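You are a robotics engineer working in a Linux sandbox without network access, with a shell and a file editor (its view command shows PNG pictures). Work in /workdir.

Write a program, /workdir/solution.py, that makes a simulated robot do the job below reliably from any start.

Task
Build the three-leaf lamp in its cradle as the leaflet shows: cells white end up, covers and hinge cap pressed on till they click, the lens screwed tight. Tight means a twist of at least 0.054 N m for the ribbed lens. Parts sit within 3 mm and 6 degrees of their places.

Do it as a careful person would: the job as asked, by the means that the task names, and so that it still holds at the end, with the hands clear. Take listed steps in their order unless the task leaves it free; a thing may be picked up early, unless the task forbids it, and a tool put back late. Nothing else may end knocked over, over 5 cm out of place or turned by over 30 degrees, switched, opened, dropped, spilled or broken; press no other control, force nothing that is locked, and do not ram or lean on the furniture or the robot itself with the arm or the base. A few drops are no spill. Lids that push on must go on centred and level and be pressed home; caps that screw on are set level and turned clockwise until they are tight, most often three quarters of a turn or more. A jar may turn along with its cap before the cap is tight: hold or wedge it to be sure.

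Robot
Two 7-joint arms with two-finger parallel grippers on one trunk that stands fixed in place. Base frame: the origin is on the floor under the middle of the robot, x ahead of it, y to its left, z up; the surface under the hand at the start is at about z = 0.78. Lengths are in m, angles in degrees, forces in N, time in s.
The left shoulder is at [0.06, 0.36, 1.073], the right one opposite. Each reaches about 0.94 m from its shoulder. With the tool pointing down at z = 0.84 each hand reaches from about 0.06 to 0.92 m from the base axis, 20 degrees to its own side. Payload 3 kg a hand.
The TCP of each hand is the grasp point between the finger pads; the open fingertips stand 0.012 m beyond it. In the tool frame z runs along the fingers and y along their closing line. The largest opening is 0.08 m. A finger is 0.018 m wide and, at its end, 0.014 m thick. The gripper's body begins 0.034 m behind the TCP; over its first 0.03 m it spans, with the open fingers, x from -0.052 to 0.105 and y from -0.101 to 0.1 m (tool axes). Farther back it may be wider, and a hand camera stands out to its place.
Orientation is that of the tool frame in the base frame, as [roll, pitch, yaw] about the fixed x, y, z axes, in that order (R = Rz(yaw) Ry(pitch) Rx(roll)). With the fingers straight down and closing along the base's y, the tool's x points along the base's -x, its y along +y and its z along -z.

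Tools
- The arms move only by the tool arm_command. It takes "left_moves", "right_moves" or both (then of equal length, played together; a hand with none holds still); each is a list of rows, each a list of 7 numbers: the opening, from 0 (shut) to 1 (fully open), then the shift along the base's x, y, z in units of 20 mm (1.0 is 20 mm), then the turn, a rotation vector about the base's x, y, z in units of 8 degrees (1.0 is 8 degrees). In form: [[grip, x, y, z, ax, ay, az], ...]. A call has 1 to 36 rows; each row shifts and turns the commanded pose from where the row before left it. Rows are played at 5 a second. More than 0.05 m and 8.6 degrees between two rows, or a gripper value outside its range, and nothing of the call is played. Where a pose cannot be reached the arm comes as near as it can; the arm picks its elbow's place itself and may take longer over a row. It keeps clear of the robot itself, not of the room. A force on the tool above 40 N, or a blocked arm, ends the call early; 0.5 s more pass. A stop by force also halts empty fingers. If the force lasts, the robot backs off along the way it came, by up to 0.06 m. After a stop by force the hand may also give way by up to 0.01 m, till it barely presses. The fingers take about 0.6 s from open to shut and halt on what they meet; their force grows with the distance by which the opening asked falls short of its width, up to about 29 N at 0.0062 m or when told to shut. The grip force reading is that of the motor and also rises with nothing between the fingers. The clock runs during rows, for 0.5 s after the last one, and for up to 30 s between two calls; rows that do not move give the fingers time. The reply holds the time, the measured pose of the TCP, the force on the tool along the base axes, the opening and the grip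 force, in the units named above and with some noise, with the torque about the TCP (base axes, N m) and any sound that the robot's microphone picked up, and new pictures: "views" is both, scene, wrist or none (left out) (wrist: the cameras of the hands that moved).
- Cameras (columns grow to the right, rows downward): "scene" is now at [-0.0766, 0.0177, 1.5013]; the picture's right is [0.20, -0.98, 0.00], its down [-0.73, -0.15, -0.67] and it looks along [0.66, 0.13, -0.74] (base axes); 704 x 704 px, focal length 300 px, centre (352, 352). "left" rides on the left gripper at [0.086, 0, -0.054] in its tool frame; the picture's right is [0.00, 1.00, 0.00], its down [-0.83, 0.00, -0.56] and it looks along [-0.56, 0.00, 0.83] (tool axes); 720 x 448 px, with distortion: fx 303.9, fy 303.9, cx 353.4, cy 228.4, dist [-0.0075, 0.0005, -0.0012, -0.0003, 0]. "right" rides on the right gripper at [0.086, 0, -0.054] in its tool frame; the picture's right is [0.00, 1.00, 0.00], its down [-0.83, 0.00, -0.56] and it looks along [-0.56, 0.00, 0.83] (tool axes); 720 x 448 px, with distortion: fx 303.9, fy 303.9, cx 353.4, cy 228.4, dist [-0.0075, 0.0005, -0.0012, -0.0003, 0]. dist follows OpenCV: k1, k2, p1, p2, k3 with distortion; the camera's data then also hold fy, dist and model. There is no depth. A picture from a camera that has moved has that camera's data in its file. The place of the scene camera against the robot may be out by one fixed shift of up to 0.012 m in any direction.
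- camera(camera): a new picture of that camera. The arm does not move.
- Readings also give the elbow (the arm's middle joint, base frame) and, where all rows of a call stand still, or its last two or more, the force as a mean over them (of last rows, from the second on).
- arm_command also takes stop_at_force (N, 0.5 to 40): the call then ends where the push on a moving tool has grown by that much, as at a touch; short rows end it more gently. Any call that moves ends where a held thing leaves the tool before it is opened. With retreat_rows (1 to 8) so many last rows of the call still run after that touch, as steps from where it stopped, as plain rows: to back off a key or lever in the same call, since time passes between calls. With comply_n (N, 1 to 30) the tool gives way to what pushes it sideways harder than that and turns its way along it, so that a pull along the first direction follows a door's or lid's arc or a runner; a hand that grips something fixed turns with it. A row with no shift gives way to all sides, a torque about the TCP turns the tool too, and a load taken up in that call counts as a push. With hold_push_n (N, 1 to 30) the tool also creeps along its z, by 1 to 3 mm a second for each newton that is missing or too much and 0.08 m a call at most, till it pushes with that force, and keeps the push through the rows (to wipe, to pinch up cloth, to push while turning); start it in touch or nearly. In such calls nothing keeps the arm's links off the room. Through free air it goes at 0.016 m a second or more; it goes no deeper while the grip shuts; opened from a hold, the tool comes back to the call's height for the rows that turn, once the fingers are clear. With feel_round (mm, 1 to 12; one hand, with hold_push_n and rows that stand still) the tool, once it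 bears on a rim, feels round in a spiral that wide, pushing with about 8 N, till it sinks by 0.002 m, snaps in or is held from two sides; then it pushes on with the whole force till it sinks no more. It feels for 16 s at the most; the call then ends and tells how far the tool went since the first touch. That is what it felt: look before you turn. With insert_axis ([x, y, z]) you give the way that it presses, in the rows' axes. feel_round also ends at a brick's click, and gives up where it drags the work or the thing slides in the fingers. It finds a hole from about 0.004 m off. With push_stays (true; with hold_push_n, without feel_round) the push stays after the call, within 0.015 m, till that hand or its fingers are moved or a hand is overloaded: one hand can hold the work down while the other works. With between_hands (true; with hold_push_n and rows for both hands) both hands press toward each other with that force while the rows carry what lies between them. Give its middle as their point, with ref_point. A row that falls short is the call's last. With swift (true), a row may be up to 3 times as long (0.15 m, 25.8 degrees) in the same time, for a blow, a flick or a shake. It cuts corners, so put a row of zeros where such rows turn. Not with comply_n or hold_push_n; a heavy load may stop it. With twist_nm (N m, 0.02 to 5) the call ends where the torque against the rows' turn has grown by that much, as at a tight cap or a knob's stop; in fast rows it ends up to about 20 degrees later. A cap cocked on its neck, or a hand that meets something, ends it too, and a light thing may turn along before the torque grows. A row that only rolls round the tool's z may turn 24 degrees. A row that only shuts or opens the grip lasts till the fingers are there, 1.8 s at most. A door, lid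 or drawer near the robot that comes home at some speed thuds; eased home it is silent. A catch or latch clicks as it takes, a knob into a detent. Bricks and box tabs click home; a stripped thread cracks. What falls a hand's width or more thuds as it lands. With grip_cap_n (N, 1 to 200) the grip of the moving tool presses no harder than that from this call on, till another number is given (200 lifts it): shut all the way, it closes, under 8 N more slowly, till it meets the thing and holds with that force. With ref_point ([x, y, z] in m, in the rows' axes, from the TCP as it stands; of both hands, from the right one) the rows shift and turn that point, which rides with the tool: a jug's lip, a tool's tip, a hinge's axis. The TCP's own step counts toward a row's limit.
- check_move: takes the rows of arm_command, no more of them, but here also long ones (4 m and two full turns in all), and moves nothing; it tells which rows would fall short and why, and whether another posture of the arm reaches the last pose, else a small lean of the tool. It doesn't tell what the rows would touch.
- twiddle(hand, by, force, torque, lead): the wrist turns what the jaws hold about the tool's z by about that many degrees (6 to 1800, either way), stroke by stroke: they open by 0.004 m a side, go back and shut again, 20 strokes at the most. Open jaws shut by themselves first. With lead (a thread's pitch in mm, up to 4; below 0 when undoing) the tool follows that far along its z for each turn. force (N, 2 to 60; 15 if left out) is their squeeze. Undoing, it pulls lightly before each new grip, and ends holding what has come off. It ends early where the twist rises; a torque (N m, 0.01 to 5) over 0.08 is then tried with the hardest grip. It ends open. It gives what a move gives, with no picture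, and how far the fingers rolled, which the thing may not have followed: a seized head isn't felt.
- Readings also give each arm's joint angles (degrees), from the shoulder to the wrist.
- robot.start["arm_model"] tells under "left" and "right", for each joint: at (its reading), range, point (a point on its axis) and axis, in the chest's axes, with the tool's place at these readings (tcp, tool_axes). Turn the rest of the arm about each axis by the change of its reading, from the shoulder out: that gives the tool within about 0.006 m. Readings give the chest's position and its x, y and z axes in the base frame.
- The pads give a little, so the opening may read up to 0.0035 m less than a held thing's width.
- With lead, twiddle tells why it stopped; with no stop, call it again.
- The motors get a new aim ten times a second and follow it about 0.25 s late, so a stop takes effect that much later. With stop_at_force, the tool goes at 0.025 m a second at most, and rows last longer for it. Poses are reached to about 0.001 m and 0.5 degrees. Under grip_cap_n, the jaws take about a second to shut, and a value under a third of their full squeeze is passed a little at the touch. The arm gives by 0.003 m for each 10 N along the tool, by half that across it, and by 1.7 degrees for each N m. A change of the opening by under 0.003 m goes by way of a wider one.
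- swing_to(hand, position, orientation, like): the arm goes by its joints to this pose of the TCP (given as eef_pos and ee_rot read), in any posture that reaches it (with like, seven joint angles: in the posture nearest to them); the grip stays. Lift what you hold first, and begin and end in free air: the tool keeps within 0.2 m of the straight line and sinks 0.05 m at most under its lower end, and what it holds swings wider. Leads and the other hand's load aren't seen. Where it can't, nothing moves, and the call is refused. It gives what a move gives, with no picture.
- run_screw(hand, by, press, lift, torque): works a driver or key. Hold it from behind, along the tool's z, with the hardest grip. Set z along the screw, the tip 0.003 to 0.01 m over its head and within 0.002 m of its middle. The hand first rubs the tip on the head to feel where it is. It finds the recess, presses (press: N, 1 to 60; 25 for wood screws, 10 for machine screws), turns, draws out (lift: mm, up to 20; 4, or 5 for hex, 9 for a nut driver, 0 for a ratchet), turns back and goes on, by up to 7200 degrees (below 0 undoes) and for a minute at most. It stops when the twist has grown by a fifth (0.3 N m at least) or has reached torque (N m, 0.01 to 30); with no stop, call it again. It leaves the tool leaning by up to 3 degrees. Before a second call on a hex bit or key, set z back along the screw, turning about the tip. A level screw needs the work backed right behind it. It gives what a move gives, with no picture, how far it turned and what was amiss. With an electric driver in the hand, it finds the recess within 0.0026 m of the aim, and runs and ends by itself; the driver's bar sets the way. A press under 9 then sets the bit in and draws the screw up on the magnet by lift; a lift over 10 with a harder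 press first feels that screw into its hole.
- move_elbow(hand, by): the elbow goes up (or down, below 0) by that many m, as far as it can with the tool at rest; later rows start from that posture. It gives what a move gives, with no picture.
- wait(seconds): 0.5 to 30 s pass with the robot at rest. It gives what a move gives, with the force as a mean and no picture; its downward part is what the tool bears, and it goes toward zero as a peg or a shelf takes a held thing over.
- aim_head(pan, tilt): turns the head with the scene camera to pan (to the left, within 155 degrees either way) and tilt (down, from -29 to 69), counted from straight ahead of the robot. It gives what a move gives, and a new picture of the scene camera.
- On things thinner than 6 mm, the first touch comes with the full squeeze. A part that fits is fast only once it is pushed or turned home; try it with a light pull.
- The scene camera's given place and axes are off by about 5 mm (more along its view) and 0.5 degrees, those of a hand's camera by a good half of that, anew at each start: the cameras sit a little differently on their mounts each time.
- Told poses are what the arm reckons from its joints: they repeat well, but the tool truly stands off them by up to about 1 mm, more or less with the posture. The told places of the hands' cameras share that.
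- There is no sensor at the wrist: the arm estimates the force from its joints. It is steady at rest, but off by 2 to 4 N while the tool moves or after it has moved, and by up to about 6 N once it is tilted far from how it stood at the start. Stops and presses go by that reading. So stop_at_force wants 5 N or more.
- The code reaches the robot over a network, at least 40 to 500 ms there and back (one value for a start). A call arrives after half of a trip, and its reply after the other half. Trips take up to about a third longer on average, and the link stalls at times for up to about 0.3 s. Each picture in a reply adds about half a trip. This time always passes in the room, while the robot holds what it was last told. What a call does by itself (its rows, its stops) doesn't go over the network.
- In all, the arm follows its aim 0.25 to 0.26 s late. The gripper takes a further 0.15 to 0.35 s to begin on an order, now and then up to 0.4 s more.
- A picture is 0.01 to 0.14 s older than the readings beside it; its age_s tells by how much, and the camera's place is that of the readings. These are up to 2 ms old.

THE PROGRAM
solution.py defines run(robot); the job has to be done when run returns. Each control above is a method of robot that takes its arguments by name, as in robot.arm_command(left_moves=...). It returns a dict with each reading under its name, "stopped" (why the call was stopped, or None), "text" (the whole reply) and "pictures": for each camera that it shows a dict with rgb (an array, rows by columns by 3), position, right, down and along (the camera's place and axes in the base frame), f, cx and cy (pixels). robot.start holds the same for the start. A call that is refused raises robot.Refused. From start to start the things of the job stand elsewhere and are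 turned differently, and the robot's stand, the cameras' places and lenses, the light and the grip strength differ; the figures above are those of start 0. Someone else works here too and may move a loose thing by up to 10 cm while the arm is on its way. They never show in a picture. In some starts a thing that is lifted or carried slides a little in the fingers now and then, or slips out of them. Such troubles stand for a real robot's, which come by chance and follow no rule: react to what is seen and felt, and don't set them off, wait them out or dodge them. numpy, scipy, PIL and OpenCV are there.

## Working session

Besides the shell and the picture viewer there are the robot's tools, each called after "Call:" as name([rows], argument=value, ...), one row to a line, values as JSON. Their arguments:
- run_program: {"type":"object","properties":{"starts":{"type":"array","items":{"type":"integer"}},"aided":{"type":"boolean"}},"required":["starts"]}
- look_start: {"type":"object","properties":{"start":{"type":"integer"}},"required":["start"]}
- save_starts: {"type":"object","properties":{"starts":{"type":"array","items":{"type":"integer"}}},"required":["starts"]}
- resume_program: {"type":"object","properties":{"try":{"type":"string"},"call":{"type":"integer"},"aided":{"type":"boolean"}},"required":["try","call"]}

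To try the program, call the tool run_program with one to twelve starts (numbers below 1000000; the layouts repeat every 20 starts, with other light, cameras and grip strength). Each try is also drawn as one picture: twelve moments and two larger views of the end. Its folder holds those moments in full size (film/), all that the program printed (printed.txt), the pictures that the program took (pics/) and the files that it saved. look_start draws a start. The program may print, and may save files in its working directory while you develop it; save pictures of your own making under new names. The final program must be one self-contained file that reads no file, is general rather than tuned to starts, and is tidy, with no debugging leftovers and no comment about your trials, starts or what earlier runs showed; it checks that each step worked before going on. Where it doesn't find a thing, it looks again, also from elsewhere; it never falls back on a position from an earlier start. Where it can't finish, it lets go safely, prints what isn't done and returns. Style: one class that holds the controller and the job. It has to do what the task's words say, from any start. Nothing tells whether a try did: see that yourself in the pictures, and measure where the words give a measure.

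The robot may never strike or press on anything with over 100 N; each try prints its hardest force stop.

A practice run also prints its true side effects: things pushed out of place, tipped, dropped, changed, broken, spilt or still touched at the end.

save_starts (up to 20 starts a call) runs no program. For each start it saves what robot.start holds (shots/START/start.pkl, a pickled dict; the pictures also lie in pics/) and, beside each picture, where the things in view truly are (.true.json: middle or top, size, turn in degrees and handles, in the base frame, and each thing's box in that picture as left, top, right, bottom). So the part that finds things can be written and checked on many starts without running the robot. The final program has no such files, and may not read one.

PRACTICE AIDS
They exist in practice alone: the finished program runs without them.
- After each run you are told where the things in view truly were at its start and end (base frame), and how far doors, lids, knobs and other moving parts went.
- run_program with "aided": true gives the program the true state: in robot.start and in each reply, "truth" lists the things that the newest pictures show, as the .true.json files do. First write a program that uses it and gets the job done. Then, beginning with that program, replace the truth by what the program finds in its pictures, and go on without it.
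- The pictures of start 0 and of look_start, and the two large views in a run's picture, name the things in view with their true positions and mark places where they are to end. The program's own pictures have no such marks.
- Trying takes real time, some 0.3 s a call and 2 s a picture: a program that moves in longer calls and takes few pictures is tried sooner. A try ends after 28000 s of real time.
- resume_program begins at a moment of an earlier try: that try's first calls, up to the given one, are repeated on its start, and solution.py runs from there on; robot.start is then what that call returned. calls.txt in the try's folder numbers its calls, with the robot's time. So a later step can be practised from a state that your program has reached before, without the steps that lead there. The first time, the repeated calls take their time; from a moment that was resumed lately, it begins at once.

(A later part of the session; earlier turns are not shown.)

```bash
cd /workdir; cat src/c_vision.py src/d_detect.py
```

```text
# ---------------------------------------------------------------- pictures

BOARD_RGB = np.array([165.0, 150.0, 120.0])


def ramp(value, low, high):
    return np.clip((value - low) / (high - low), 0, 1)


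def make_view(picture, eye, gain):
    """An undistorted, white-balanced picture with its gradients and a map for each colour."""
    lens = np.array([[picture["f"], 0, picture["cx"]], [0, picture.get("fy", picture["f"]), picture["cy"]], [0, 0, 1]])
    size = picture["rgb"].shape[1::-1]
    maps = cv2.initUndistortRectifyMap(lens, np.array(picture.get("dist", np.zeros(5)), float), None, lens, size, cv2.CV_32FC1)
    rgb = cv2.remap(picture["rgb"].astype(np.float32), *maps, cv2.INTER_CUBIC, borderMode=cv2.BORDER_REPLICATE)
    rgb = np.maximum(rgb, 0) * np.float32(gain)
    smooth = cv2.GaussianBlur(rgb, (0, 0), 0.7)
    level = cv2.GaussianBlur(rgb.mean(2), (0, 0), 4)[..., None] + 25
    slopes = [cv2.Scharr(smooth, cv2.CV_32F, dx, 1 - dx) / 32 / level for dx in (1, 0)]
    return Record(rgb=rgb, lens=lens, size=size, eye=eye, slopes=slopes, colours=colour_maps(rgb), fingers=[])


def colour_maps(rgb):
    def tints(blur):
        image = cv2.GaussianBlur(rgb, (0, 0), blur)
        red, green, blue = np.log(image + 6).transpose(2, 0, 1)
        return image.mean(2), red - green, blue - green

    light, red, blue = tints(0.8)
    orange = ramp(red, 0.4, 0.6) * ramp(blue, 0.0, -0.15)
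    purple = ramp(blue, 0.18, 0.33) * ramp(red, 0.03, 0.13)
    white = ramp(light, 70, 110) * ramp(blue - red, -0.21, -0.13) * ramp(red, -0.2, -0.12) * ramp(blue, 0.25, 0.15)
    tan = ramp(light, 50, 80) * ramp(blue - red, -0.15, -0.22) * ramp(red, 0.3, 0.2) * ramp(red, -0.05, 0.02)
    light, red, blue = tints(1.5)
    dark = ramp(light, 150, 115) * ramp(blue - red, -0.13, -0.03) * ramp(red, -0.2, -0.1) * ramp(blue, 0.25, 0.15)
    return np.stack([np.ones_like(light), orange, purple, white, dark, tan, ramp(light, 65, 95)]).astype(np.float32)


def project(view, points):
    local = carry(inv(view.eye), points)
    return local[..., :2] / np.maximum(local[..., 2:], 1) * np.diag(view.lens)[:2] + view.lens[:2, 2]


def at_height(view, pixels, z):
    """Where the rays through pixels meet the level z."""
    pixels = np.asarray(pixels, float)
    flat = (pixels - view.lens[:2, 2]) / np.diag(view.lens)[:2]
    rays = np.concatenate([flat, np.ones_like(flat[..., :1])], -1) @ view.eye[:3, :3].T
    return view.eye[:3, 3] + rays * (z - view.eye[2, 3]) / np.minimum(rays[..., 2:], -1e-3)


def sample(image, pixels):
    return cv2.remap(image, pixels.astype(np.float32), None, cv2.INTER_LINEAR)


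def in_frame(view, pixels, border=3):
    return ((pixels > border) & (pixels < np.array(view.size) - 1 - border)).all(-1)


def standing(things):
    """Those things that can hide others."""
    return [item for item in things if item.kind not in ("bench", "board")]


def visible_edges(items, view, others, limit):
    """Points on those edges of the items that should show in the view, with their normals in the picture."""
    eye, rows = view.eye[:3, 3], []
    for item in items:
        form = item.form
        rays = carry(inv(item.pose), eye) - form.points
        first, second = (rays * form.first).sum(1) > 0, (rays * form.second).sum(1) > 0
        keep = (first != second) | (first & form.sharp)
        rim = (first != second) & (form.colours == form.main)
        steps, outward = (v[keep] @ item.pose[:3, :3].T for v in (form.steps, form.first + form.second))
        rows.append(np.c_[carry(item.pose, form.points[keep]), steps, outward, rim[keep], form.colours[keep]])
    rows = np.vstack(rows)
    pixels = project(view, rows[:, :3])
    steps = project(view, rows[:, :3] + rows[:, 3:6]) - pixels
    normals = unit(steps[:, ::-1] * (1, -1))
    normals[((project(view, rows[:, :3] + 0.1 * rows[:, 6:9]) - pixels) * normals).sum(1) < 0] *= -1
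    lengths = norm(steps, axis=1) * in_frame(view, pixels) * (carry(inv(view.eye), rows[:, :3])[:, 2] > 15)
    spacing = max(1.5, lengths.sum() / limit)
    counts = np.diff(np.floor(np.cumsum(lengths) / spacing), prepend=0)
    index = np.flatnonzero(counts)
    for item in items:
        index = index[~hidden(rows[index, :3], eye, item, -0.15)]
    unhindered = len(index)
    for item in standing(others) + view.fingers:
        index = index[~hidden(rows[index, :3], eye, item, 0.6)]
    return Record(points=rows[index, :3], pixels=pixels[index], normals=normals[index], rim=rows[index, 9] > 0,
                  colours=rows[index, 10].astype(int), lengths=counts[index] * spacing, shown=len(index) / max(unhindered, 1))


def edge_profiles(view, edges, reach):
    """How much each pixel across an edge point looks like that edge, from 0 to 1, and the raw slopes."""
    offsets = np.arange(-reach, reach + 1)
    normals = edges.normals[:, None]
    pixels = edges.pixels[:, None] + offsets[:, None] * normals
    dx, dy = (sample(slope, pixels) for slope in view.slopes)
    across = norm(dx * normals[..., :1] + dy * normals[..., 1:], axis=2)
    along = norm(dx * normals[..., 1:] - dy * normals[..., :1], axis=2)
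    slope = np.maximum(across - along, 0).astype(np.float32)
    peak = slope / (cv2.dilate(slope, np.ones((1, 5))) + 1e-6)
    strength = slope ** 2 / (slope ** 2 + 0.035 ** 2) * peak ** 3
    x, y = np.clip((pixels - 2.5 * normals).round().astype(int), 0, np.array(view.size) - 1).transpose(2, 0, 1)
    inside = view.colours[edges.colours[:, None], y, x]
    return (strength * (0.4 + 0.6 * inside)).astype(np.float32), across


def edge_motion(view, edges, frame):
    """How many pixels each edge point moves across its edge per mm and degree of motion in frame."""
    local = carry(inv(view.eye), edges.points)
    scaled = edges.normals * np.diag(view.lens)[:2] / local[:, 2:]
    pull = np.c_[scaled, -(scaled * local[:, :2]).sum(1) / local[:, 2]] @ view.eye[:3, :3].T @ frame[:3, :3]
    return np.c_[pull, np.radians(np.cross(carry(inv(frame), edges.points), pull))]


def search_step(profiles, motion, weights, guess, spread, share):
    """The motion that puts most edge points on edges: a random search that narrows down."""
    rng = np.random.default_rng(0)
    reach = profiles.shape[1] // 2
    rows = np.arange(len(motion)) * profiles.shape[1] + reach
    mean, root, best = np.zeros(6), np.diag(spread * share), np.zeros((1, 6))
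    for blur in np.geomspace(max(reach / 9, 1), 0.8, 6):
        soft = cv2.dilate(profiles, np.ones((1, 2 * int(blur) + 1)))
        soft = cv2.GaussianBlur(soft, (2 * int(2 * blur) + 1, 1), blur)
        soft[:, [0, -1]] = 0
        steps = np.vstack([best, mean + rng.standard_normal((500, 6)) @ root.T])
        moves = np.clip(np.rint(steps @ motion.T), -reach, reach).astype(int)
        scores = soft.ravel()[rows + moves] @ weights - 0.006 * (((steps + guess) / spread) ** 2).sum(1)
        best = steps[np.argsort(-scores)[:30]]
        mean = best[:10].mean(0)
        root = 1.2 * np.linalg.cholesky(np.cov(best.T) + np.diag((0.01 * spread) ** 2))
    return best[0]


def polish_step(profiles, slopes, motion, lengths, guess, spread):
    """The robust least-squares motion that takes each edge point to the nearest edge."""
    reach = profiles.shape[1] // 2
    offsets, rows = np.arange(-reach, reach + 1), np.arange(len(motion))
    found = np.argmax((profiles * np.exp(-offsets ** 2 / 12))[:, 1:-1], axis=1) + 1
    before, at, after = (slopes[rows, found + k] for k in (-1, 0, 1))
    misses = offsets[found] + np.clip(0.5 * (after - before) / np.maximum(2 * at - before - after, 1e-6), -0.7, 0.7)
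    noise = np.hypot(0.35, 0.12 * norm(motion[:, :3], axis=1))
    step = np.zeros(6)
    for width in (3, 2, 1.5, 1.5):
        weights = profiles[rows, found] * lengths / 15 / noise ** 2 / (1 + ((misses - motion @ step) / noise / width) ** 2) ** 2
        information = motion.T @ (weights[:, None] * motion) + np.diag(spread ** -2.0)
        step = np.linalg.solve(information, motion.T @ (weights * misses) - guess / spread ** 2)
    return step


def fit(items, views, others, spread, axes=np.eye(4), pivot=None):
    """Moves the items as one till their edges lie on those of the views.

    spread is how far they may be off: 3 x mm along the axes, 3 x degrees about the pivot (else their middle).
    The result holds the motion, the moved items and how well the pictures bear them out.
    """
    spread = np.array(spread, float)
    frame = placed(axes, np.mean([centre(item) for item in items], axis=0) if pivot is None else pivot)
    guess = np.zeros(6)
    for share in (1.0, 0.35, 0, 0, None):
        motion = frame @ shift(*guess[:3]) @ spin(guess[3:]) @ inv(frame)
        trial = [thing(item.kind, item.form, motion @ item.pose) for item in items]
        seen = [(view, visible_edges(trial, view, others, 400)) for view in views]
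        seen = [(view, edges) for view, edges in seen if len(edges.points) > 5]
        if not seen:
            return Record(motion=np.eye(4), items=items, support=0.0, detail=0.0, length=0.0, shown=0.0, off=0.0)
        moves = np.vstack([edge_motion(view, edges, frame @ shift(*guess[:3])) for view, edges in seen])
        lengths = np.concatenate([edges.lengths for _, edges in seen])
        rims = np.concatenate([edges.rim for _, edges in seen])
        reach = int(np.clip(2.5 * (share or 0) * np.percentile(norm(moves * spread, axis=1), 90), 5, 70))
        profiles, slopes = (np.vstack(part) for part in zip(*(edge_profiles(*pair, reach) for pair in seen)))
        weights = lengths * np.where(rims, 1, 0.6)
        if share:
            guess += search_step(profiles, moves, weights / weights.sum(), guess, spread, share)
        elif share == 0:
            guess += polish_step(profiles, slopes, moves, weights, guess, spread)
    hits = profiles[:, reach - 1:reach + 2].max(1) * lengths
    return Record(motion=motion, items=trial, support=hits[rims].sum() / (lengths[rims].sum() + 10),
                  detail=(hits - 0.2 * lengths)[~rims].sum() / lengths.sum(), length=weights.sum(),
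                  shown=max(edges.shown for _, edges in seen), off=norm(guess / spread))


# ---------------------------------------------------------------- finding parts

def lying(tilts, step, period=360, rolls=(0,)):
    return [turn("z", yaw) @ turn("y", tilt) @ turn("z", roll)
            for tilt in tilts for roll in rolls for yaw in range(0, period, step)]


NESTS_IN = {"hub": ("holders", "cradle"), "cell": ("holders", "hub"), "cap": ("hub", "cell"), "lens": ("cap",)}
BOARD_Z = 788.0
COUNT = {"hub": 1, "cell": 3, "leaf": 3, "strip": 3, "cover": 3, "cap": 1, "lens": 1}
RESTS = {
    "hub": lying((0, 180), 15, 120) + lying((62, 90), 20, rolls=(60,)),
    "cell": lying((0, 180), 360) + lying((50, 90), 15),
    "leaf": lying((0, 180), 12) + [pose @ turn("x", 90 * side) for pose in lying((0,), 15) for side in (-1, 1)],
    "strip": lying((0, 180), 12, 180),
    "cover": lying((0, 180), 12, 180) + [pose @ turn("x", 90) for pose in lying((0,), 15)],
    "cap": lying((0, 180), 360) + lying((129,), 30),
    "lens": lying((0, 180), 360) + lying((90,), 30)}


def outlines(item, view):
    """Each solid of the item as its colour and its outline in the picture, the farthest first."""
    to_eye, found = inv(view.eye) @ item.pose, []
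    for s in item.form.solids:
        local = carry(to_eye, s.points)
        front, back = local[local[:, 2] > 10][:, None], local[local[:, 2] <= 10]
        if len(front):
            cuts = front + (back - front) * (front[..., 2:] - 10) / (front[..., 2:] - back[:, 2:])
            local = np.vstack([front[:, 0], cuts.reshape(-1, 3)])
            pixels = local[:, :2] / local[:, 2:] * np.diag(view.lens)[:2] + view.lens[:2, 2]
            found.append((norm(local.mean(0)), s.colour, cv2.convexHull(pixels.round().astype(np.int32))[:, 0]))
    return [(colour, polygon) for _, colour, polygon in sorted(found, key=lambda entry: -entry[0])]


def evidence(view, colour, known):
    """For each pixel, from -1 to 1, whether it shows something new of that colour; 0 where that can't be told."""
    covered = np.zeros((2, *view.size[::-1]), np.uint8)
    for item in standing(known) + view.fingers:
        for own, polygon in outlines(item, view):
            cv2.fillConvexPoly(covered[int(own == colour or item.kind in ("fingers", "body"))], polygon, 1)
    signs = 2 * view.colours[COLOURS.index(colour)] - 1
    signs[(covered[0] > 0) & (signs < 0)] = 0
    signs[cv2.dilate(covered[1], np.ones((3, 3))) > 0] = 0
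    return signs


def template(item, view):
    """The item as it would show: its top left corner, a colour for each pixel, and weights for its key colour."""
    polygons = [entry for entry in outlines(item, view) if entry[0]]
    corners = np.vstack([polygon for _, polygon in polygons] or [(0, 0)])
    low, size = corners.min(0) - 5, np.minimum(np.ptp(corners, axis=0) + 11, 700)
    colours = np.zeros(size[::-1], np.uint8)
    for colour, polygon in polygons:
        cv2.fillConvexPoly(colours, polygon - low, COLOURS.index(colour))
    inside = np.uint8(colours == item.form.main)
    around = cv2.dilate(inside, np.ones((11, 11))) - inside
    return low, colours, np.float32(0.6 * inside / max(inside.sum(), 1) - 0.4 * around / max(around.sum(), 1))


def cut_out(image, low, shape):
    return cv2.warpAffine(image, np.float32(np.c_[np.eye(2), -low]), (int(shape[1]), int(shape[0])))


def guesses(kind, view, signs, seed, level):
    """The ways in which a part may lie on that level near the seed pixel, each with how well its outline matches."""
    form = FORMS[kind]
    for rest in RESTS[kind]:
        middle = carry(rest, form.middle)
        height = level + middle[2] - carry(rest, form.corners)[:, 2].min()
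        point = at_height(view, seed, height)
        slack = int(0.7 * form.radius * view.lens[0, 0] / max(norm(point - view.eye[:3, 3]), 100))
        low, _, weights = template(thing(kind, form, placed(rest, point - middle)), view)
        window = cut_out(signs, low - slack, np.add(weights.shape, 2 * slack))
        _, score, _, offset = cv2.minMaxLoc(cv2.matchTemplate(window, weights, cv2.TM_CCORR))
        yield score + 0.06 * rest[2, 2], thing(kind, form, placed(rest, at_height(view, np.add(seed, offset) - slack, height) - middle))


def unrest(item, known):
    """How far the item floats above the known things or sinks into them."""
    points = carry(item.pose, item.form.skin)
    sunk = -clearance(points, [other for other in known if other.kind not in NESTS_IN.get(item.kind, ())], 0)
    return max(sunk, clearance(points, known, 20))


def judged(item, views, signs, known, eye, flat=False):
    """The item fitted to the views, with a merit up to about 1 for how its edges and colours match and how it rests."""
    freedom = [(3, 3, 0.2, 0.15, 0.15, 5)] if flat else [(3, 3, 9, 7, 7, 7), facing(centre(item) - eye)]
    result = fit([item], views, known, *freedom)
    item, match, told, spots = result.items[0], 0.0, 0.15, []
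    for view, own in zip(views, signs):
        low, colours, weights = template(item, view)
        window = cut_out(own, low, weights.shape)
        match, told = match + (weights * window).sum(), told + abs(weights[window != 0]).sum()
        for colour in set(np.unique(colours)) - {0, item.form.main}:
            spots += list(cut_out(view.colours[colour], low, weights.shape)[(colours == colour) & (window != 0)] - 0.3)
    item.shown, item.flat = result.shown, flat
    item.merit = (np.sqrt(result.support * max(match / told, 0)) + 0.4 * result.detail + 0.25 * sum(spots) / (len(spots) + 15)
                  + 0.03 * item.pose[2, 2] + 0.07 * flat - 0.025 * max(unrest(item, known) - 2, 0))
    return item


def turned_over(item):
    about = item.pose @ shift(*item.form.middle)
    return [about @ turn(axis, 180) @ inv(about) @ item.pose for axis in ("x" if item.kind != "leaf" else "xyz")]


def laid_flat(item, poses, eye, known):
    """Those poses, made level and moved along the line of sight till the part rests on something known."""
    top = known[0].pose[2, 3]
    for pose in poses:
        rest = inv(facing(pose[:3, 2] * np.sign(pose[2, 2]))) @ placed(pose, (0, 0, 0))
        middle, ray = carry(rest, item.form.middle), carry(pose, item.form.middle) - eye
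        for level in top + np.array([-8, 0, 9.5][:2 + (item.kind == "strip")]):
            height = level + middle[2] - carry(rest, item.form.corners)[:, 2].min()
            flat = placed(rest, eye + ray * (height - eye[2]) / ray[2] - middle)
            if abs(pose[2, 2]) > 0.9 and abs(height - eye[2] - ray[2]) < 16 and unrest(thing(item.kind, item.form, flat), known) < 3:
                yield flat


def best_variant(item, views, signs, known, eye):
    """The item, or the same turned over, end for end, nearer, farther or lying flat, whichever suits the views best."""
    def best(poses, flat):
        return max([item] + [judged(thing(item.kind, item.form, pose), views, signs, known, eye, flat) for pose in poses],
                   key=lambda other: other.merit)

    item = best(turned_over(item) + [shift(*(step * unit(centre(item) - eye))) @ item.pose for step in (0, -12, 12)], False)
    return best(laid_flat(item, [item.pose] + turned_over(item), eye, known), True)


def find_parts(views, colour, kinds, known, levels):
    """The parts of these kinds, all of one colour, that the views show beside the known things.

    levels(view, pixel) gives the heights on which a part may lie there.
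    """
    found, signs = [], [evidence(view, colour, known) for view in views]
    for index, view in enumerate(views):
        open_area = cv2.GaussianBlur(signs[index], (0, 0), 2) > 0.3
        seeds = cv2.distanceTransform(np.uint8(open_area), cv2.DIST_L2, 3)
        while seeds.max() > (2 if colour == "purple" else 5):
            _, width, _, seed = cv2.minMaxLoc(seeds)
            cv2.circle(seeds, seed, int(10 + 1.5 * width), 0, -1)
            options = sorted((option for level in levels(view, seed) for kind in kinds
                              for option in guesses(kind, view, signs[index], seed, level)), key=lambda option: -option[0])
            rivals = []
            for score, item in options:
                tried = [norm(rotvec(inv(rival.pose) @ item.pose)) for rival in rivals if rival.kind == item.kind]
                if score < max(0.25, options[0][0] - 0.25):
                    break
                if len(tried) < 7 and min(tried, default=180) > 25:
                    rivals.append(judged(item, views, signs, known + found, view.eye[:3, 3]))
            best = max(rivals, key=lambda item: item.merit, default=None)
            if best and best.merit > 0.3:
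                best = best_variant(best, views, signs, known + found, view.eye[:3, 3])
            if best and best.merit > 0.5:
                found.append(best)
                signs = [evidence(other, colour, known + found) for other in views]
                seeds[signs[index] == 0] = 0
    return found


def find_board(views):
    """The rough pose of the bright board on the dark bench, but for a half turn."""
    xs, ys, size = np.arange(100.0, 1100, 5), np.arange(-900.0, 900, 5), np.ptp(FORMS["board"].corners, axis=0)[:2]
    grid = np.stack(np.meshgrid(xs, ys, BOARD_Z), -1)[:, :, 0]
    signs = np.zeros(grid.shape[:2], np.float32)
    for view in views:
        signs += sample(evidence(view, "bright", []), project(view, grid))
    options = []
    for yaw in range(-90, 90, 2):
        inner, outer = (cv2.fillConvexPoly(np.zeros((181, 181), np.float32),
                                           np.int32(cv2.boxPoints(((90, 90), tuple((size + margin) / 5), yaw)).round()), 1)
                        for margin in (0, 50))
        weights = inner / inner.sum() - (outer - inner) / (outer - inner).sum()
        _, score, _, (column, row) = cv2.minMaxLoc(cv2.filter2D(np.clip(signs, -1, 1), -1, weights, borderType=cv2.BORDER_CONSTANT))
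        options.append((score, shift(*grid[row, column]) @ turn("z", yaw)))
    return max(options, key=lambda option: option[0])[1]


def board_gain(views, board):
    """The factors for red, green and blue that give the board its usual colour."""
    points = carry(board, [(x, y, 0) for x in range(-80, 130, 15) for y in range(-360, 361, 15)])[None]
    colours = []
    for view in views:
        pixels = project(view, points)
        colours.append(sample(view.rgb, pixels)[sample(evidence(view, "bright", []), pixels) > 0.5])
    return BOARD_RGB / np.median(np.vstack(colours), axis=0)
```

```bash
cd /workdir; cat src/e_plan.py
```

```text
# ---------------------------------------------------------------- planning

SIDE = {"left": 1, "right": -1}
OTHER = {"left": "right", "right": "left"}
ROUND = range(0, 360, 15)

# For each part: the turns about its axis that leave it the same, how far it goes into its seat, the heights from
# which it may be let go, how far beyond that the hand aims and how far short it may stop, and the force it may use.
FITTING = {
    "hub": Record(turns=(0, 120, 240), entry=26, drops=(0, 6, 12, 16), beyond=1, slack=4, force=8),
    "cell": Record(turns=ROUND, entry=36, drops=(10, 14, 18, 22), beyond=0, slack=5, force=7),
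    "leaf": Record(turns=(0,), entry=7, drops=(0,), beyond=2, slack=2.5, force=6),
    "strip": Record(turns=(0, 180), entry=10, drops=(0, 9.6), beyond=3, slack=2, force=6),
    "cover": Record(turns=(0, 180), entry=4, drops=(0,), beyond=8, slack=1.2, force=16),
    "cap": Record(turns=ROUND, entry=14, drops=(0,), beyond=12, slack=1.2, force=24),
    "lens": Record(turns=ROUND, entry=4, drops=(0,), beyond=3, slack=2, force=6)}
SNAPS = ("cover", "cap")

# The hub and the leaves have some play in the cradle: how much, about which point, and what rides on them.
PLAY = {"hub": Record(spread=(0.3, 0.3, 0.15, 1.2, 1.2, 1.5), pivot=(0, 0, 13), riders=("cap", "lens")),
        "leaf": Record(spread=(0.7, 0.6, 0.2, 0.4, 0.3, 0.8), pivot=(0, 0, 0), riders=("strip", "cover"))}


def grips(width, yaws, pitches, points, axes=np.eye(4), roll=0):
    """Tool poses in a part's frame that shut on that width. points are x, z, how far the TCP stays back, and a cost.

    With a roll the tool takes the part askew; the part then rights itself between the pads.
    """
    poses = [(axes @ turn("z", yaw) @ shift(x, 0, z) @ turn("y", pitch) @ turn("z", flip) @ DOWN @ shift(z=-back),
              cost + min(abs(pitch), 90) / 40)
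             for yaw in yaws for flip in (0, 180) for pitch in pitches for x, z, back, cost in points]
    return [Record(pose=pose, take=pose @ shift(z=12) @ turn("x", roll) @ shift(z=-12), width=width, cost=cost)
            for pose, cost in poses]


def spaced(low, high, step):
    return range(low, high + 1, step)


def plate_grips(z):
    """Across a leaf or a cover, from above or from below."""
    places = [(x, z, back, abs(x) / 25 + cost) for x in spaced(-35, 35, 7) for back, cost in ((8, 0), (11, 0.8), (13.5, 1.8))]
    askew = [grip for roll in (-6, 6)
             for grip in grips(40, [0], spaced(-40, 40, 20), [(x, z, 11, 2 + abs(x) / 25) for x in spaced(-35, 35, 7)], roll=roll)]
    return grips(40, [0], [*spaced(-50, 50, 10), -90, 90, *spaced(150, 210, 10)], places) + askew


GRIPS = {
    "hub": grips(56, (0, 120, 240), spaced(-40, 40, 10), [(4.5, 56, 0, 0), (4.5, 58, 5, 0.4), (4.5, 68, 0, 0.8)])
    + grips(25.8, spaced(0, 330, 30), spaced(60, 135, 15), [(0, 16, 2, 1)]),
    "cell": grips(14, ROUND, spaced(0, 180, 10), [(0, 41, 3, 0), (0, 41, 6, 0.5), (0, 32, 5, 1), (0, 20, 5, 1), (0, 9, 5, 1)]),
    "leaf": plate_grips(6.5) + grips(13, [0], (0, 180), [(x, z, 4, 2) for x in (-20, 20) for z in (-14, 14)], shift(z=6.5) @ turn("x", 90)),
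    "cover": plate_grips(9) + grips(13, [0], (0, 180), [(x, z, 4, 2) for x in (-20, 20) for z in (-12, 12)], shift(z=6.5) @ turn("x", 90)),
    "strip": grips(8, [90], [0], [(0, 3.8, 10, 0)]) + grips(12, [0], [0], [(0, 3.8, 10, 0.5)])
    + grips(30, [0], (170, 180, 190), [(x, 0.8, 9, 3) for x in (-24, -12, 12, 24)]),
    "cap": grips(53.8, ROUND, (0, 10), [(0, 10, 10, 0), (0, 10, 13, 0.8)]),
    "lens": grips(51, ROUND, (0, 10, 20, 30, 70, 90, 110, 170, 180), [(0, 9, 7.5, 0), (0, 9, 12, 0.8)])}


def misfit(item, seat):
    """How far any point of the part lies aside of where it belongs, and how far any stands proud."""
    offset = inv(seat) @ item.pose
    if FITTING[item.kind].turns is ROUND:
        offset = offset @ turn("z", -heading(offset[:3, 0]))
    moves = carry(offset, item.form.corners) - item.form.corners
    return norm(moves[:, :2], axis=1).max(), moves[:, 2].max()


def lean_and_yaw(pose):
    """A tool pose as a lean from pointing down (a rotation vector) and a turn about itself."""
    lean = facing(-pose[:3, 2])
    return rotvec(lean), heading((inv(lean) @ pose @ DOWN)[:3, 0])


def easy_yaw(hand, pose):
    """The yaw at which the last joint is in the middle of its range."""
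    return heading(pose[:2, 3] - (60, 360 * SIDE[hand])) - 45 * SIDE[hand]


def strain(hand, pose):
    """A cost for a tool pose: infinite where the arm won't reach it."""
    lean, yaw = lean_and_yaw(pose)
    wrist = carry(pose, (0, 0, -207)) - (60, 360 * SIDE[hand], 1073)
    along = wrist @ pose[:3, 2]
    stretch = np.hypot(along, np.sqrt(wrist @ wrist - along ** 2) - 88)
    twist = abs(wrap(yaw - easy_yaw(hand, pose)))
    if stretch > 714 or twist > 152 or norm(lean) > 100:
        return np.inf
    return norm(lean) / 40 + (twist / 150) ** 2 * 0.6 + max(stretch - 670, 0) / 40


def between(hand, start, yaw, goal, count=None):
    """Poses from start (whose yaw, not wrapped, is given) to goal, a row apart, and the last one's yaw."""
    (lean, _), (goal_lean, goal_yaw) = lean_and_yaw(start), lean_and_yaw(goal)
    middle = yaw if abs(wrap(goal_yaw - yaw)) < 10 else easy_yaw(hand, goal)
    goal_yaw = middle + wrap(goal_yaw - middle)
    way = goal[:3, 3] - start[:3, 3]
    count = count or int(max(norm(way) / 40, (norm(goal_lean - lean) + abs(goal_yaw - yaw)) / 8.2)) + 1
    return [shift(*(start[:3, 3] + share * way)) @ spin(lean + share * (goal_lean - lean))
            @ turn("z", yaw + share * (goal_yaw - yaw)) @ DOWN for share in np.arange(1, count + 1) / count], goal_yaw


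def hand_things(pose, opening):
    return [thing("fingers", finger_form(round(opening)), pose), thing("body", FORMS["body"], pose)]


def hand_room(pose, opening, things, enough=6.0):
    """How far the hand stays from the things; its body is given a wider berth than its fingers."""
    room = clearance(carry(pose, finger_form(round(opening)).skin), things, enough)
    return room if room < 0 else min(room, clearance(carry(pose, FORMS["body"].skin), things, enough + 3) - 3)


@lru_cache(maxsize=None)
def clears_part(kind, index):
    """Whether the open hand can come to that grip without touching the part itself."""
    grip = GRIPS[kind][index]
    return hand_room(grip.pose, grip.width + 6, [thing(kind, FORMS[kind], np.eye(4))]) > -0.3


def approach(pose, width, things):
    """The opening with which the hand best comes to shut on that width, and the cost of the room it has."""
    options = [(np.inf, 0)]
    for gap, cost in ((7, 0), (3.5, 0.6)):
        opening = min(width + 2 * gap, 80)
        room = hand_room(pose, opening, things)
        if room > 1:
            room = min(room, hand_room(pose, width, things), *(hand_room(pose @ shift(z=-back), opening, things) for back in (18, 40)))
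        if room > 1:
            options.append((cost + 1.5 / room - 0.25, opening))
    return min(options)


def pick_options(part, hands, things):
    """The grips on the part where it lies, cheapest first, before any look at the room around it."""
    options = [Record(hand=hand, grip=grip, index=index, cost=grip.cost + strain(hand, part.pose @ grip.take) + extra)
               for hand, extra in hands.items() for index, grip in enumerate(GRIPS[part.kind])
               if (part.pose @ grip.pose)[2, 2] < -0.4]
    return sorted((option for option in options if option.cost < np.inf), key=lambda option: option.cost)


def best_seating(kind, hand, grip, seat, things, memory):
    """The best way to bring a part, so held, to its seat and let go of it there."""
    fitting, options = FITTING[kind], []
    for angle in fitting.turns:
        for drop in fitting.drops:
            pose = shift(z=drop) @ seat @ turn("z", angle) @ grip.pose
            if pose[2, 2] < -0.45:
                options.append(Record(cost=strain(hand, pose) + drop / fitting.entry * 2, turn=turn("z", angle), drop=drop, pose=pose))
    best = Record(cost=np.inf)
    for option in sorted(options, key=lambda option: option.cost):
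        if option.cost >= best.cost:
            break
        key = (grip.width, *option.pose.round(2).ravel())
        if key not in memory:
            memory[key] = hand_room(option.pose, grip.width + 7, things)
            if memory[key] > 1:
                memory[key] = min(memory[key], hand_room(option.pose @ shift(z=-25), grip.width + 7, things))
        if memory[key] > 1:
            option.cost += 1.5 / memory[key] - 0.25
            best = min(best, option, key=lambda other: other.cost)
    return best


def direct_plans(part, hands, seat, things):
    """Ways for one hand to pick the part up and seat it, the best first."""
    plans, memory = [], {}
    for option in pick_options(part, hands, things):
        while plans and plans[0].cost <= option.cost:
            yield plans.pop(0)
        if clears_part(part.kind, option.index):
            option.seating = best_seating(part.kind, option.hand, option.grip, seat, things, memory)
            if option.seating.cost < np.inf:
                cost, option.opening = approach(part.pose @ option.grip.take, option.grip.width, things)
                option.cost += cost + option.seating.cost
                plans = sorted(plans + [option] * (cost < np.inf), key=lambda plan: plan.cost)
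    yield from plans
```

```bash
cd /workdir; sed -n 1,270p src/f_job.py
```

```text
# ---------------------------------------------------------------- the job

class Setback(Exception):
    """Something did not work out; the job looks again and tries anew."""


class LampBuilder:
    """Drives the two arms and keeps track of where everything is."""

    def __init__(self, robot):
        self.robot, self.reply = robot, robot.start
        self.bias = {hand: np.zeros(3) for hand in SIDE}
        self.aim = {hand: self.tool(hand) for hand in SIDE}
        self.opening = dict.fromkeys(SIDE, 80.0)
        self.gain = dict.fromkeys(SIDE, np.ones(3))
        self.mount = dict.fromkeys(SIDE, shift(86, 0, -54) @ turn("z", 90) @ turn("x", -34.23))
        self.held = {}
        self.cradle = None
        self.station, self.loose, self.built, self.play = [], [], {}, {}
        self.last_seen = {}
        self.placing = None

    # ------------------------------------------------------------ moving

    def tool(self, hand):
        pose = shift(*(1000 * np.array(self.reply[hand + "_eef_pos"]) + self.bias[hand]))
        pose[:3, :3] = Rotation.from_euler("xyz", self.reply[hand + "_ee_rot"], degrees=True).as_matrix()
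        return pose

    def width(self, hand):
        return 1000 * self.reply[hand + "_width"]

    def world(self, *without):
        return [item for item in [*self.station, *self.built.values(), *self.loose] if all(item is not one for one in without)]

    def in_hand(self, hand, tool):
        return [thing(item.kind, item.form, tool @ item.pose) for holder, item in self.held.items() if holder == hand]

    def path(self, hand, corners, count=None):
        """The poses of the rows that lead from the present aim through the corners, with a halt at each."""
        joints, poses = self.reply[hand + "_joint angles"], [self.aim[hand]]
        yaw = SIDE[hand] * (joints[6] - joints[0] - joints[2])
        yaw += wrap(lean_and_yaw(poses[0])[1] - yaw)
        for corner in corners:
            steps, yaw = between(hand, poses[-1], yaw, corner, count)
            poses += steps + steps[-1:] * (not count)
        return poses

    def rows(self, hand, poses):
        return [[self.opening[hand] / 80, *((b[:3, 3] - a[:3, 3]) / 20).tolist(), *(rotvec(b @ inv(a)) / 8).tolist()]
                for a, b in zip(poses, poses[1:])]

    def reaches(self, hand, corners):
        rows = self.rows(hand, self.path(hand, corners, 36 // len(corners)))
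        return "fall short" not in self.robot.check_move(**{hand + "_moves": rows})["text"]

    def move(self, hand, *corners, force=None):
        """Moves in straight lines; with a force, only till it touches. Tells whether it got there."""
        rows = self.rows(hand, self.path(hand, corners))
        options = {"stop_at_force": force} if force else {}
        for first in range(0, len(rows), 36):
            self.reply = self.robot.arm_command(**{hand + "_moves": rows[first:first + 36]}, **options)
            if self.reply["stopped"]:
                break
        goal, tool = corners[-1], self.tool(hand)
        if self.reply["stopped"]:
            way = unit(goal[:3, 3] - self.aim[hand][:3, 3])
            goal = shift(*(way * (way @ (tool[:3, 3] - goal[:3, 3])))) @ goal
        miss = inv(goal) @ tool
        astray = norm(rotvec(miss)) > 2.5 or norm(miss[:3, 3]) > 3
        arrived = not self.reply["stopped"] and not astray
        self.aim[hand] = tool if astray else goal @ shift(*(0.25 * miss[:3, 3])) @ spin(0.25 * rotvec(miss))
        self.check_hold(hand)
        if not arrived and not force:
            raise Setback(f"the {hand} hand did not get where it was sent ({self.reply['stopped']})")
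        return arrived

    def ease(self, hand, *corners):
        """Moves slowly where nothing should be met."""
        if not self.move(hand, *corners, force=9):
            raise Setback(f"the {hand} hand met something on its way")

    def check_hold(self, hand):
        item = self.held.get(hand)
        if item and self.width(hand) < max(item.width - 6, 2):
            self.last_seen[item.kind] = self.tool(hand)[:3, 3]
            del self.held[hand]
            raise Setback(f"the {item.kind} slipped out of the fingers")

    def grip(self, hand, opening):
        self.opening[hand] = min(float(opening), 80.0)
        self.reply = self.robot.arm_command(**{hand + "_moves": self.rows(hand, [self.aim[hand]] * 2)})

    def travel(self, hand, goal):
        """Goes up, across and down to the goal, no higher than it takes to pass over everything."""
        start = self.aim[hand]
        things = self.world() + hand_things(self.aim[OTHER[hand]], 80)
        opening = max(self.opening[hand], self.width(hand))

        def free(pose):
            loads = (carry(item.pose, item.form.skin) for item in self.in_hand(hand, pose))
            return min(hand_room(pose, opening, things, 20), *(clearance(load, things, 20) for load in loads), 20) > 17

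        for height in max(start[2, 3], goal[2, 3]) + np.arange(0, 260, 20):
            corners = [placed(pose, (*pose[:2, 3], height)) for pose in (start, goal)]
            if all(free(pose) for pose in self.path(hand, corners) if pose[2, 3] > height - 0.01):
                break
        self.move(hand, *[corner for corner, pose in zip(corners, (start, goal)) if height > pose[2, 3] + 1], goal)

    def park(self, hand):
        goal = shift(400, 520 * SIDE[hand], 1130) @ DOWN
        if norm(self.aim[hand][:3, 3] - goal[:3, 3]) > 20:
            self.travel(hand, goal)

    def hands_for(self, point):
        """The hands that may work at the point, each with a cost."""
        return {hand: norm(point[:2] - (60, 360 * side)) / 300 + 0.3 * (self.aim[hand][2, 3] > 1100)
                for hand, side in SIDE.items() if side * point[1] > -200}

    # ------------------------------------------------------------ looking

    def view(self, hand, picture, tool):
        view = make_view(picture, tool @ self.mount[hand], self.gain[hand])
        view.tool, view.picture, view.hand = tool, picture, hand
        view.fingers = hand_things(tool, self.width(hand))[:1] + hand_things(self.tool(OTHER[hand]), self.width(OTHER[hand]))
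        return view

    def look(self, hand):
        return self.view(hand, self.robot.camera(camera=hand)["pictures"][hand], self.tool(hand))

    def look_from(self, hand, pose):
        self.opening[hand] = 80.0
        self.travel(hand, pose)
        return self.look(hand)

    def find_station(self):
        """Finds the board with the cradle, and calibrates both hand cameras on the way."""
        views = []
        for x, y in ((470, 220), (600, 260), (470, 520), (330, 260)):
            views += [self.look_from(hand, shift(x, y * side, 1130) @ DOWN) for hand, side in SIDE.items()]
            board = find_board(views)
            rivals = [fit([thing(kind, FORMS[kind], board @ turn("z", yaw) @ shift(x=-24)) for kind in ("cradle", "board")],
                          views, [], (8, 8, 4, 0.2, 0.2, 1.5)) for yaw in (0, 180)]
            best = max(rivals, key=lambda result: result.support)
            if best.support > 0.25:
                break
        else:
            raise Setback("the cradle is nowhere to be seen")
        self.set_station(best.items[0].pose)
        survey = []
        for hand in ("right", "left"):
            survey += self.calibrate(hand, [view for view in views if view.hand == hand])
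        leaflet = thing("leaflet", FORMS["leaflet"], self.cradle.pose @ shift(172, 20, -8))
        self.station += fit([leaflet], survey, self.station, (12, 40, 0.3, 0.05, 0.05, 2)).items
        self.scan(survey, list(COUNT))

    def set_station(self, pose):
        pose = shift(*pose[:3, 3]) @ turn("z", heading(pose[:3, 0]))
        self.station = [thing(kind, FORMS[kind], pose) for kind in ("cradle", "board", "holders", "bench", "rails", "surroundings")]
        self.cradle = self.station[0]

    def calibrate(self, hand, earlier):
        """Works out the camera's colour cast and mount from the finger pads and the level cradle.

        Gives two views of that hand's half of the bench.
        """
        side, origin = SIDE[hand], self.cradle.pose
        self.park(OTHER[hand])
        poses = [origin @ shift(-30, side * y, 272) @ DOWN for y in (360, 140)]
        poses += [shift(*origin[:3, 3]) @ turn("z", -side * yaw) @ shift(-45, 0, 180) @ DOWN for yaw in (0, 60, 120)]
        shots = [self.look_from(hand, pose) for pose in poses]
        self.gain[hand] = board_gain(shots[:2], origin)
        views = [self.view(hand, shot.picture, shot.tool) for shot in shots + earlier]

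        def fit_pads(spread):
            own = [Record(**{**vars(view), "eye": self.mount[hand], "fingers": []}) for view in views]
            self.set_mount(hand, views, inv(fit([thing("pads", FORMS["pads"], np.eye(4))], own, [], spread).motion))

        fit_pads((3, 3, 4, 0.02, 0.02, 0.02))
        cradle = fit([self.cradle], views[2:5], [], (5, 5, 3, 0.5, 0.5, 1)).items[0]
        self.set_station(cradle.pose)
        tilts = [rotvec(inv(view.tool) @ inv(fit([self.cradle], [view], [], (2, 2, 2, 0.5, 0.5, 0.5)).motion) @ view.tool)
                 for view in views[2:5]]
        self.set_mount(hand, views, spin(np.median(tilts, axis=0) * (1, 1, 0)))
        fit_pads((0.7, 0.7, 0.7, 0.01, 0.01, 0.5))
        self.set_station(fit([self.cradle], views[2:5], [], (1.5, 1.5, 1.5, 0.01, 0.01, 0.5)).items[0].pose)
        return views[:2]

    def set_mount(self, hand, views, correction):
        self.mount[hand] = correction @ self.mount[hand]
        for view in views:
            view.eye = view.tool @ self.mount[hand]

    def on_bench(self, point):
        x, y, _ = carry(inv(self.cradle.pose), point)
        return -132 < x < 320 and -570 < y < 700

    def levels(self, view, pixel):
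        """The heights on which a part that shows at this pixel may lie: the bench, the board or the cradle."""
        top, levels = self.cradle.pose[2, 3], []
        point = at_height(view, pixel, top + 10)
        x, y, _ = carry(inv(self.cradle.pose), point)
        if self.on_bench(point):
            levels.append(top if -110 < x < 160 and abs(y) < 395 else top - 8)
        if self.built and norm(at_height(view, pixel, top + 85)[:2] - self.cradle.pose[:2, 3]) < 135:
            levels.append(top + 78)
        return levels

    def scan(self, views, wanted):
        """Brings the loose parts up to date with the views, and looks for more of the wanted kinds."""
        wanted = set(wanted)
        for item in list(self.loose):
            if all(in_frame(view, project(view, centre(item)), 30) for view in views):
                others = self.world(item)
                signs = [evidence(view, COLOURS[item.form.main], others) for view in views]
                fresh = judged(item, views, signs, others, views[0].eye[:3, 3], item.flat)
                if item.kind in wanted or fresh.merit < item.merit - 0.2:
                    fresh = best_variant(fresh, views, signs, others, views[0].eye[:3, 3])
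                if fresh.merit > 0.55:
                    item.pose, item.merit, item.flat = fresh.pose, fresh.merit, fresh.flat
                elif fresh.shown > 0.5:
                    self.loose = [other for other in self.loose if other is not item]
                    self.last_seen[item.kind] = centre(item)
                    wanted.add(item.kind)
        missing = [kind for kind in COUNT if (kind, COUNT[kind] - 1) not in self.built]
        for colour in sorted({FORMS[kind].main for kind in wanted}, key=lambda colour: COLOURS[colour] == "white"):
            kinds = [kind for kind in missing if FORMS[kind].main == colour]
            found = find_parts(views, COLOURS[colour], kinds, self.world(), self.levels)
            self.loose += [item for item in found if self.on_bench(centre(item))]

    def look_around(self, point, kind, yaw=0):
        """Scans the place from two sides, near by, and gives the two views."""
        hands = self.hands_for(point)
        hand = min(hands, key=hands.get)
        self.park(OTHER[hand])
        views = []
        for side in (1, -1):
            pose = shift(*point[:2], max(point[2] + 125, 930)) @ turn("z", yaw) @ shift(-35, 45 * side * SIDE[hand]) @ DOWN
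            while strain(hand, pose) == np.inf or hand_room(pose, 80, self.world(), 25) < 20:
                pose = shift(*(15 * unit((300, 200 * SIDE[hand], 1100) - pose[:3, 3]))) @ pose
            views.append(self.look_from(hand, pose))
        self.scan(views, [kind])
        return views

    def locate(self, kind, seat):
        """A loose part of that kind, just seen from near by, with the views that show it."""
        spots = [carry(self.cradle.pose, (x, y, 0)) for x in (-40, 160) for y in (-440, -220, 0, 220, 440)]
        spots.sort(key=lambda spot: norm(spot - self.last_seen.get(kind, seat[:3, 3])))
        spots = [(spot, yaw) for yaw in (0, -60) for spot in spots]
        if kind in self.last_seen:
            spots.insert(0, (self.last_seen[kind] * (1, 1, 0), 0))
        for _ in range(30):
            parts = [item for item in self.loose if item.kind == kind]
            if parts:
                part = max(parts, key=lambda item: item.merit - 0.3 * item.refusals + (norm(item.pose[:3, 3] - seat[:3, 3]) < 50))
                point = centre(part)
                views = self.look_around(point, kind)
                near = [item for item in self.loose if item.kind == kind and norm(centre(item) - point) < 30 and item.merit > 0.55]
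                if near:
                    return max(near, key=lambda item: item.merit), views
                self.loose = [item for item in self.loose if item is not part]
            elif spots:
                spot, yaw = spots.pop(0)
                self.look_around(spot, kind, yaw)
        raise Setback(f"no {kind} is to be found")

    def register(self, hand, others=()):
        """Takes a view, corrects the hand's place by where the cradle shows in it, and follows the lamp's play."""
```

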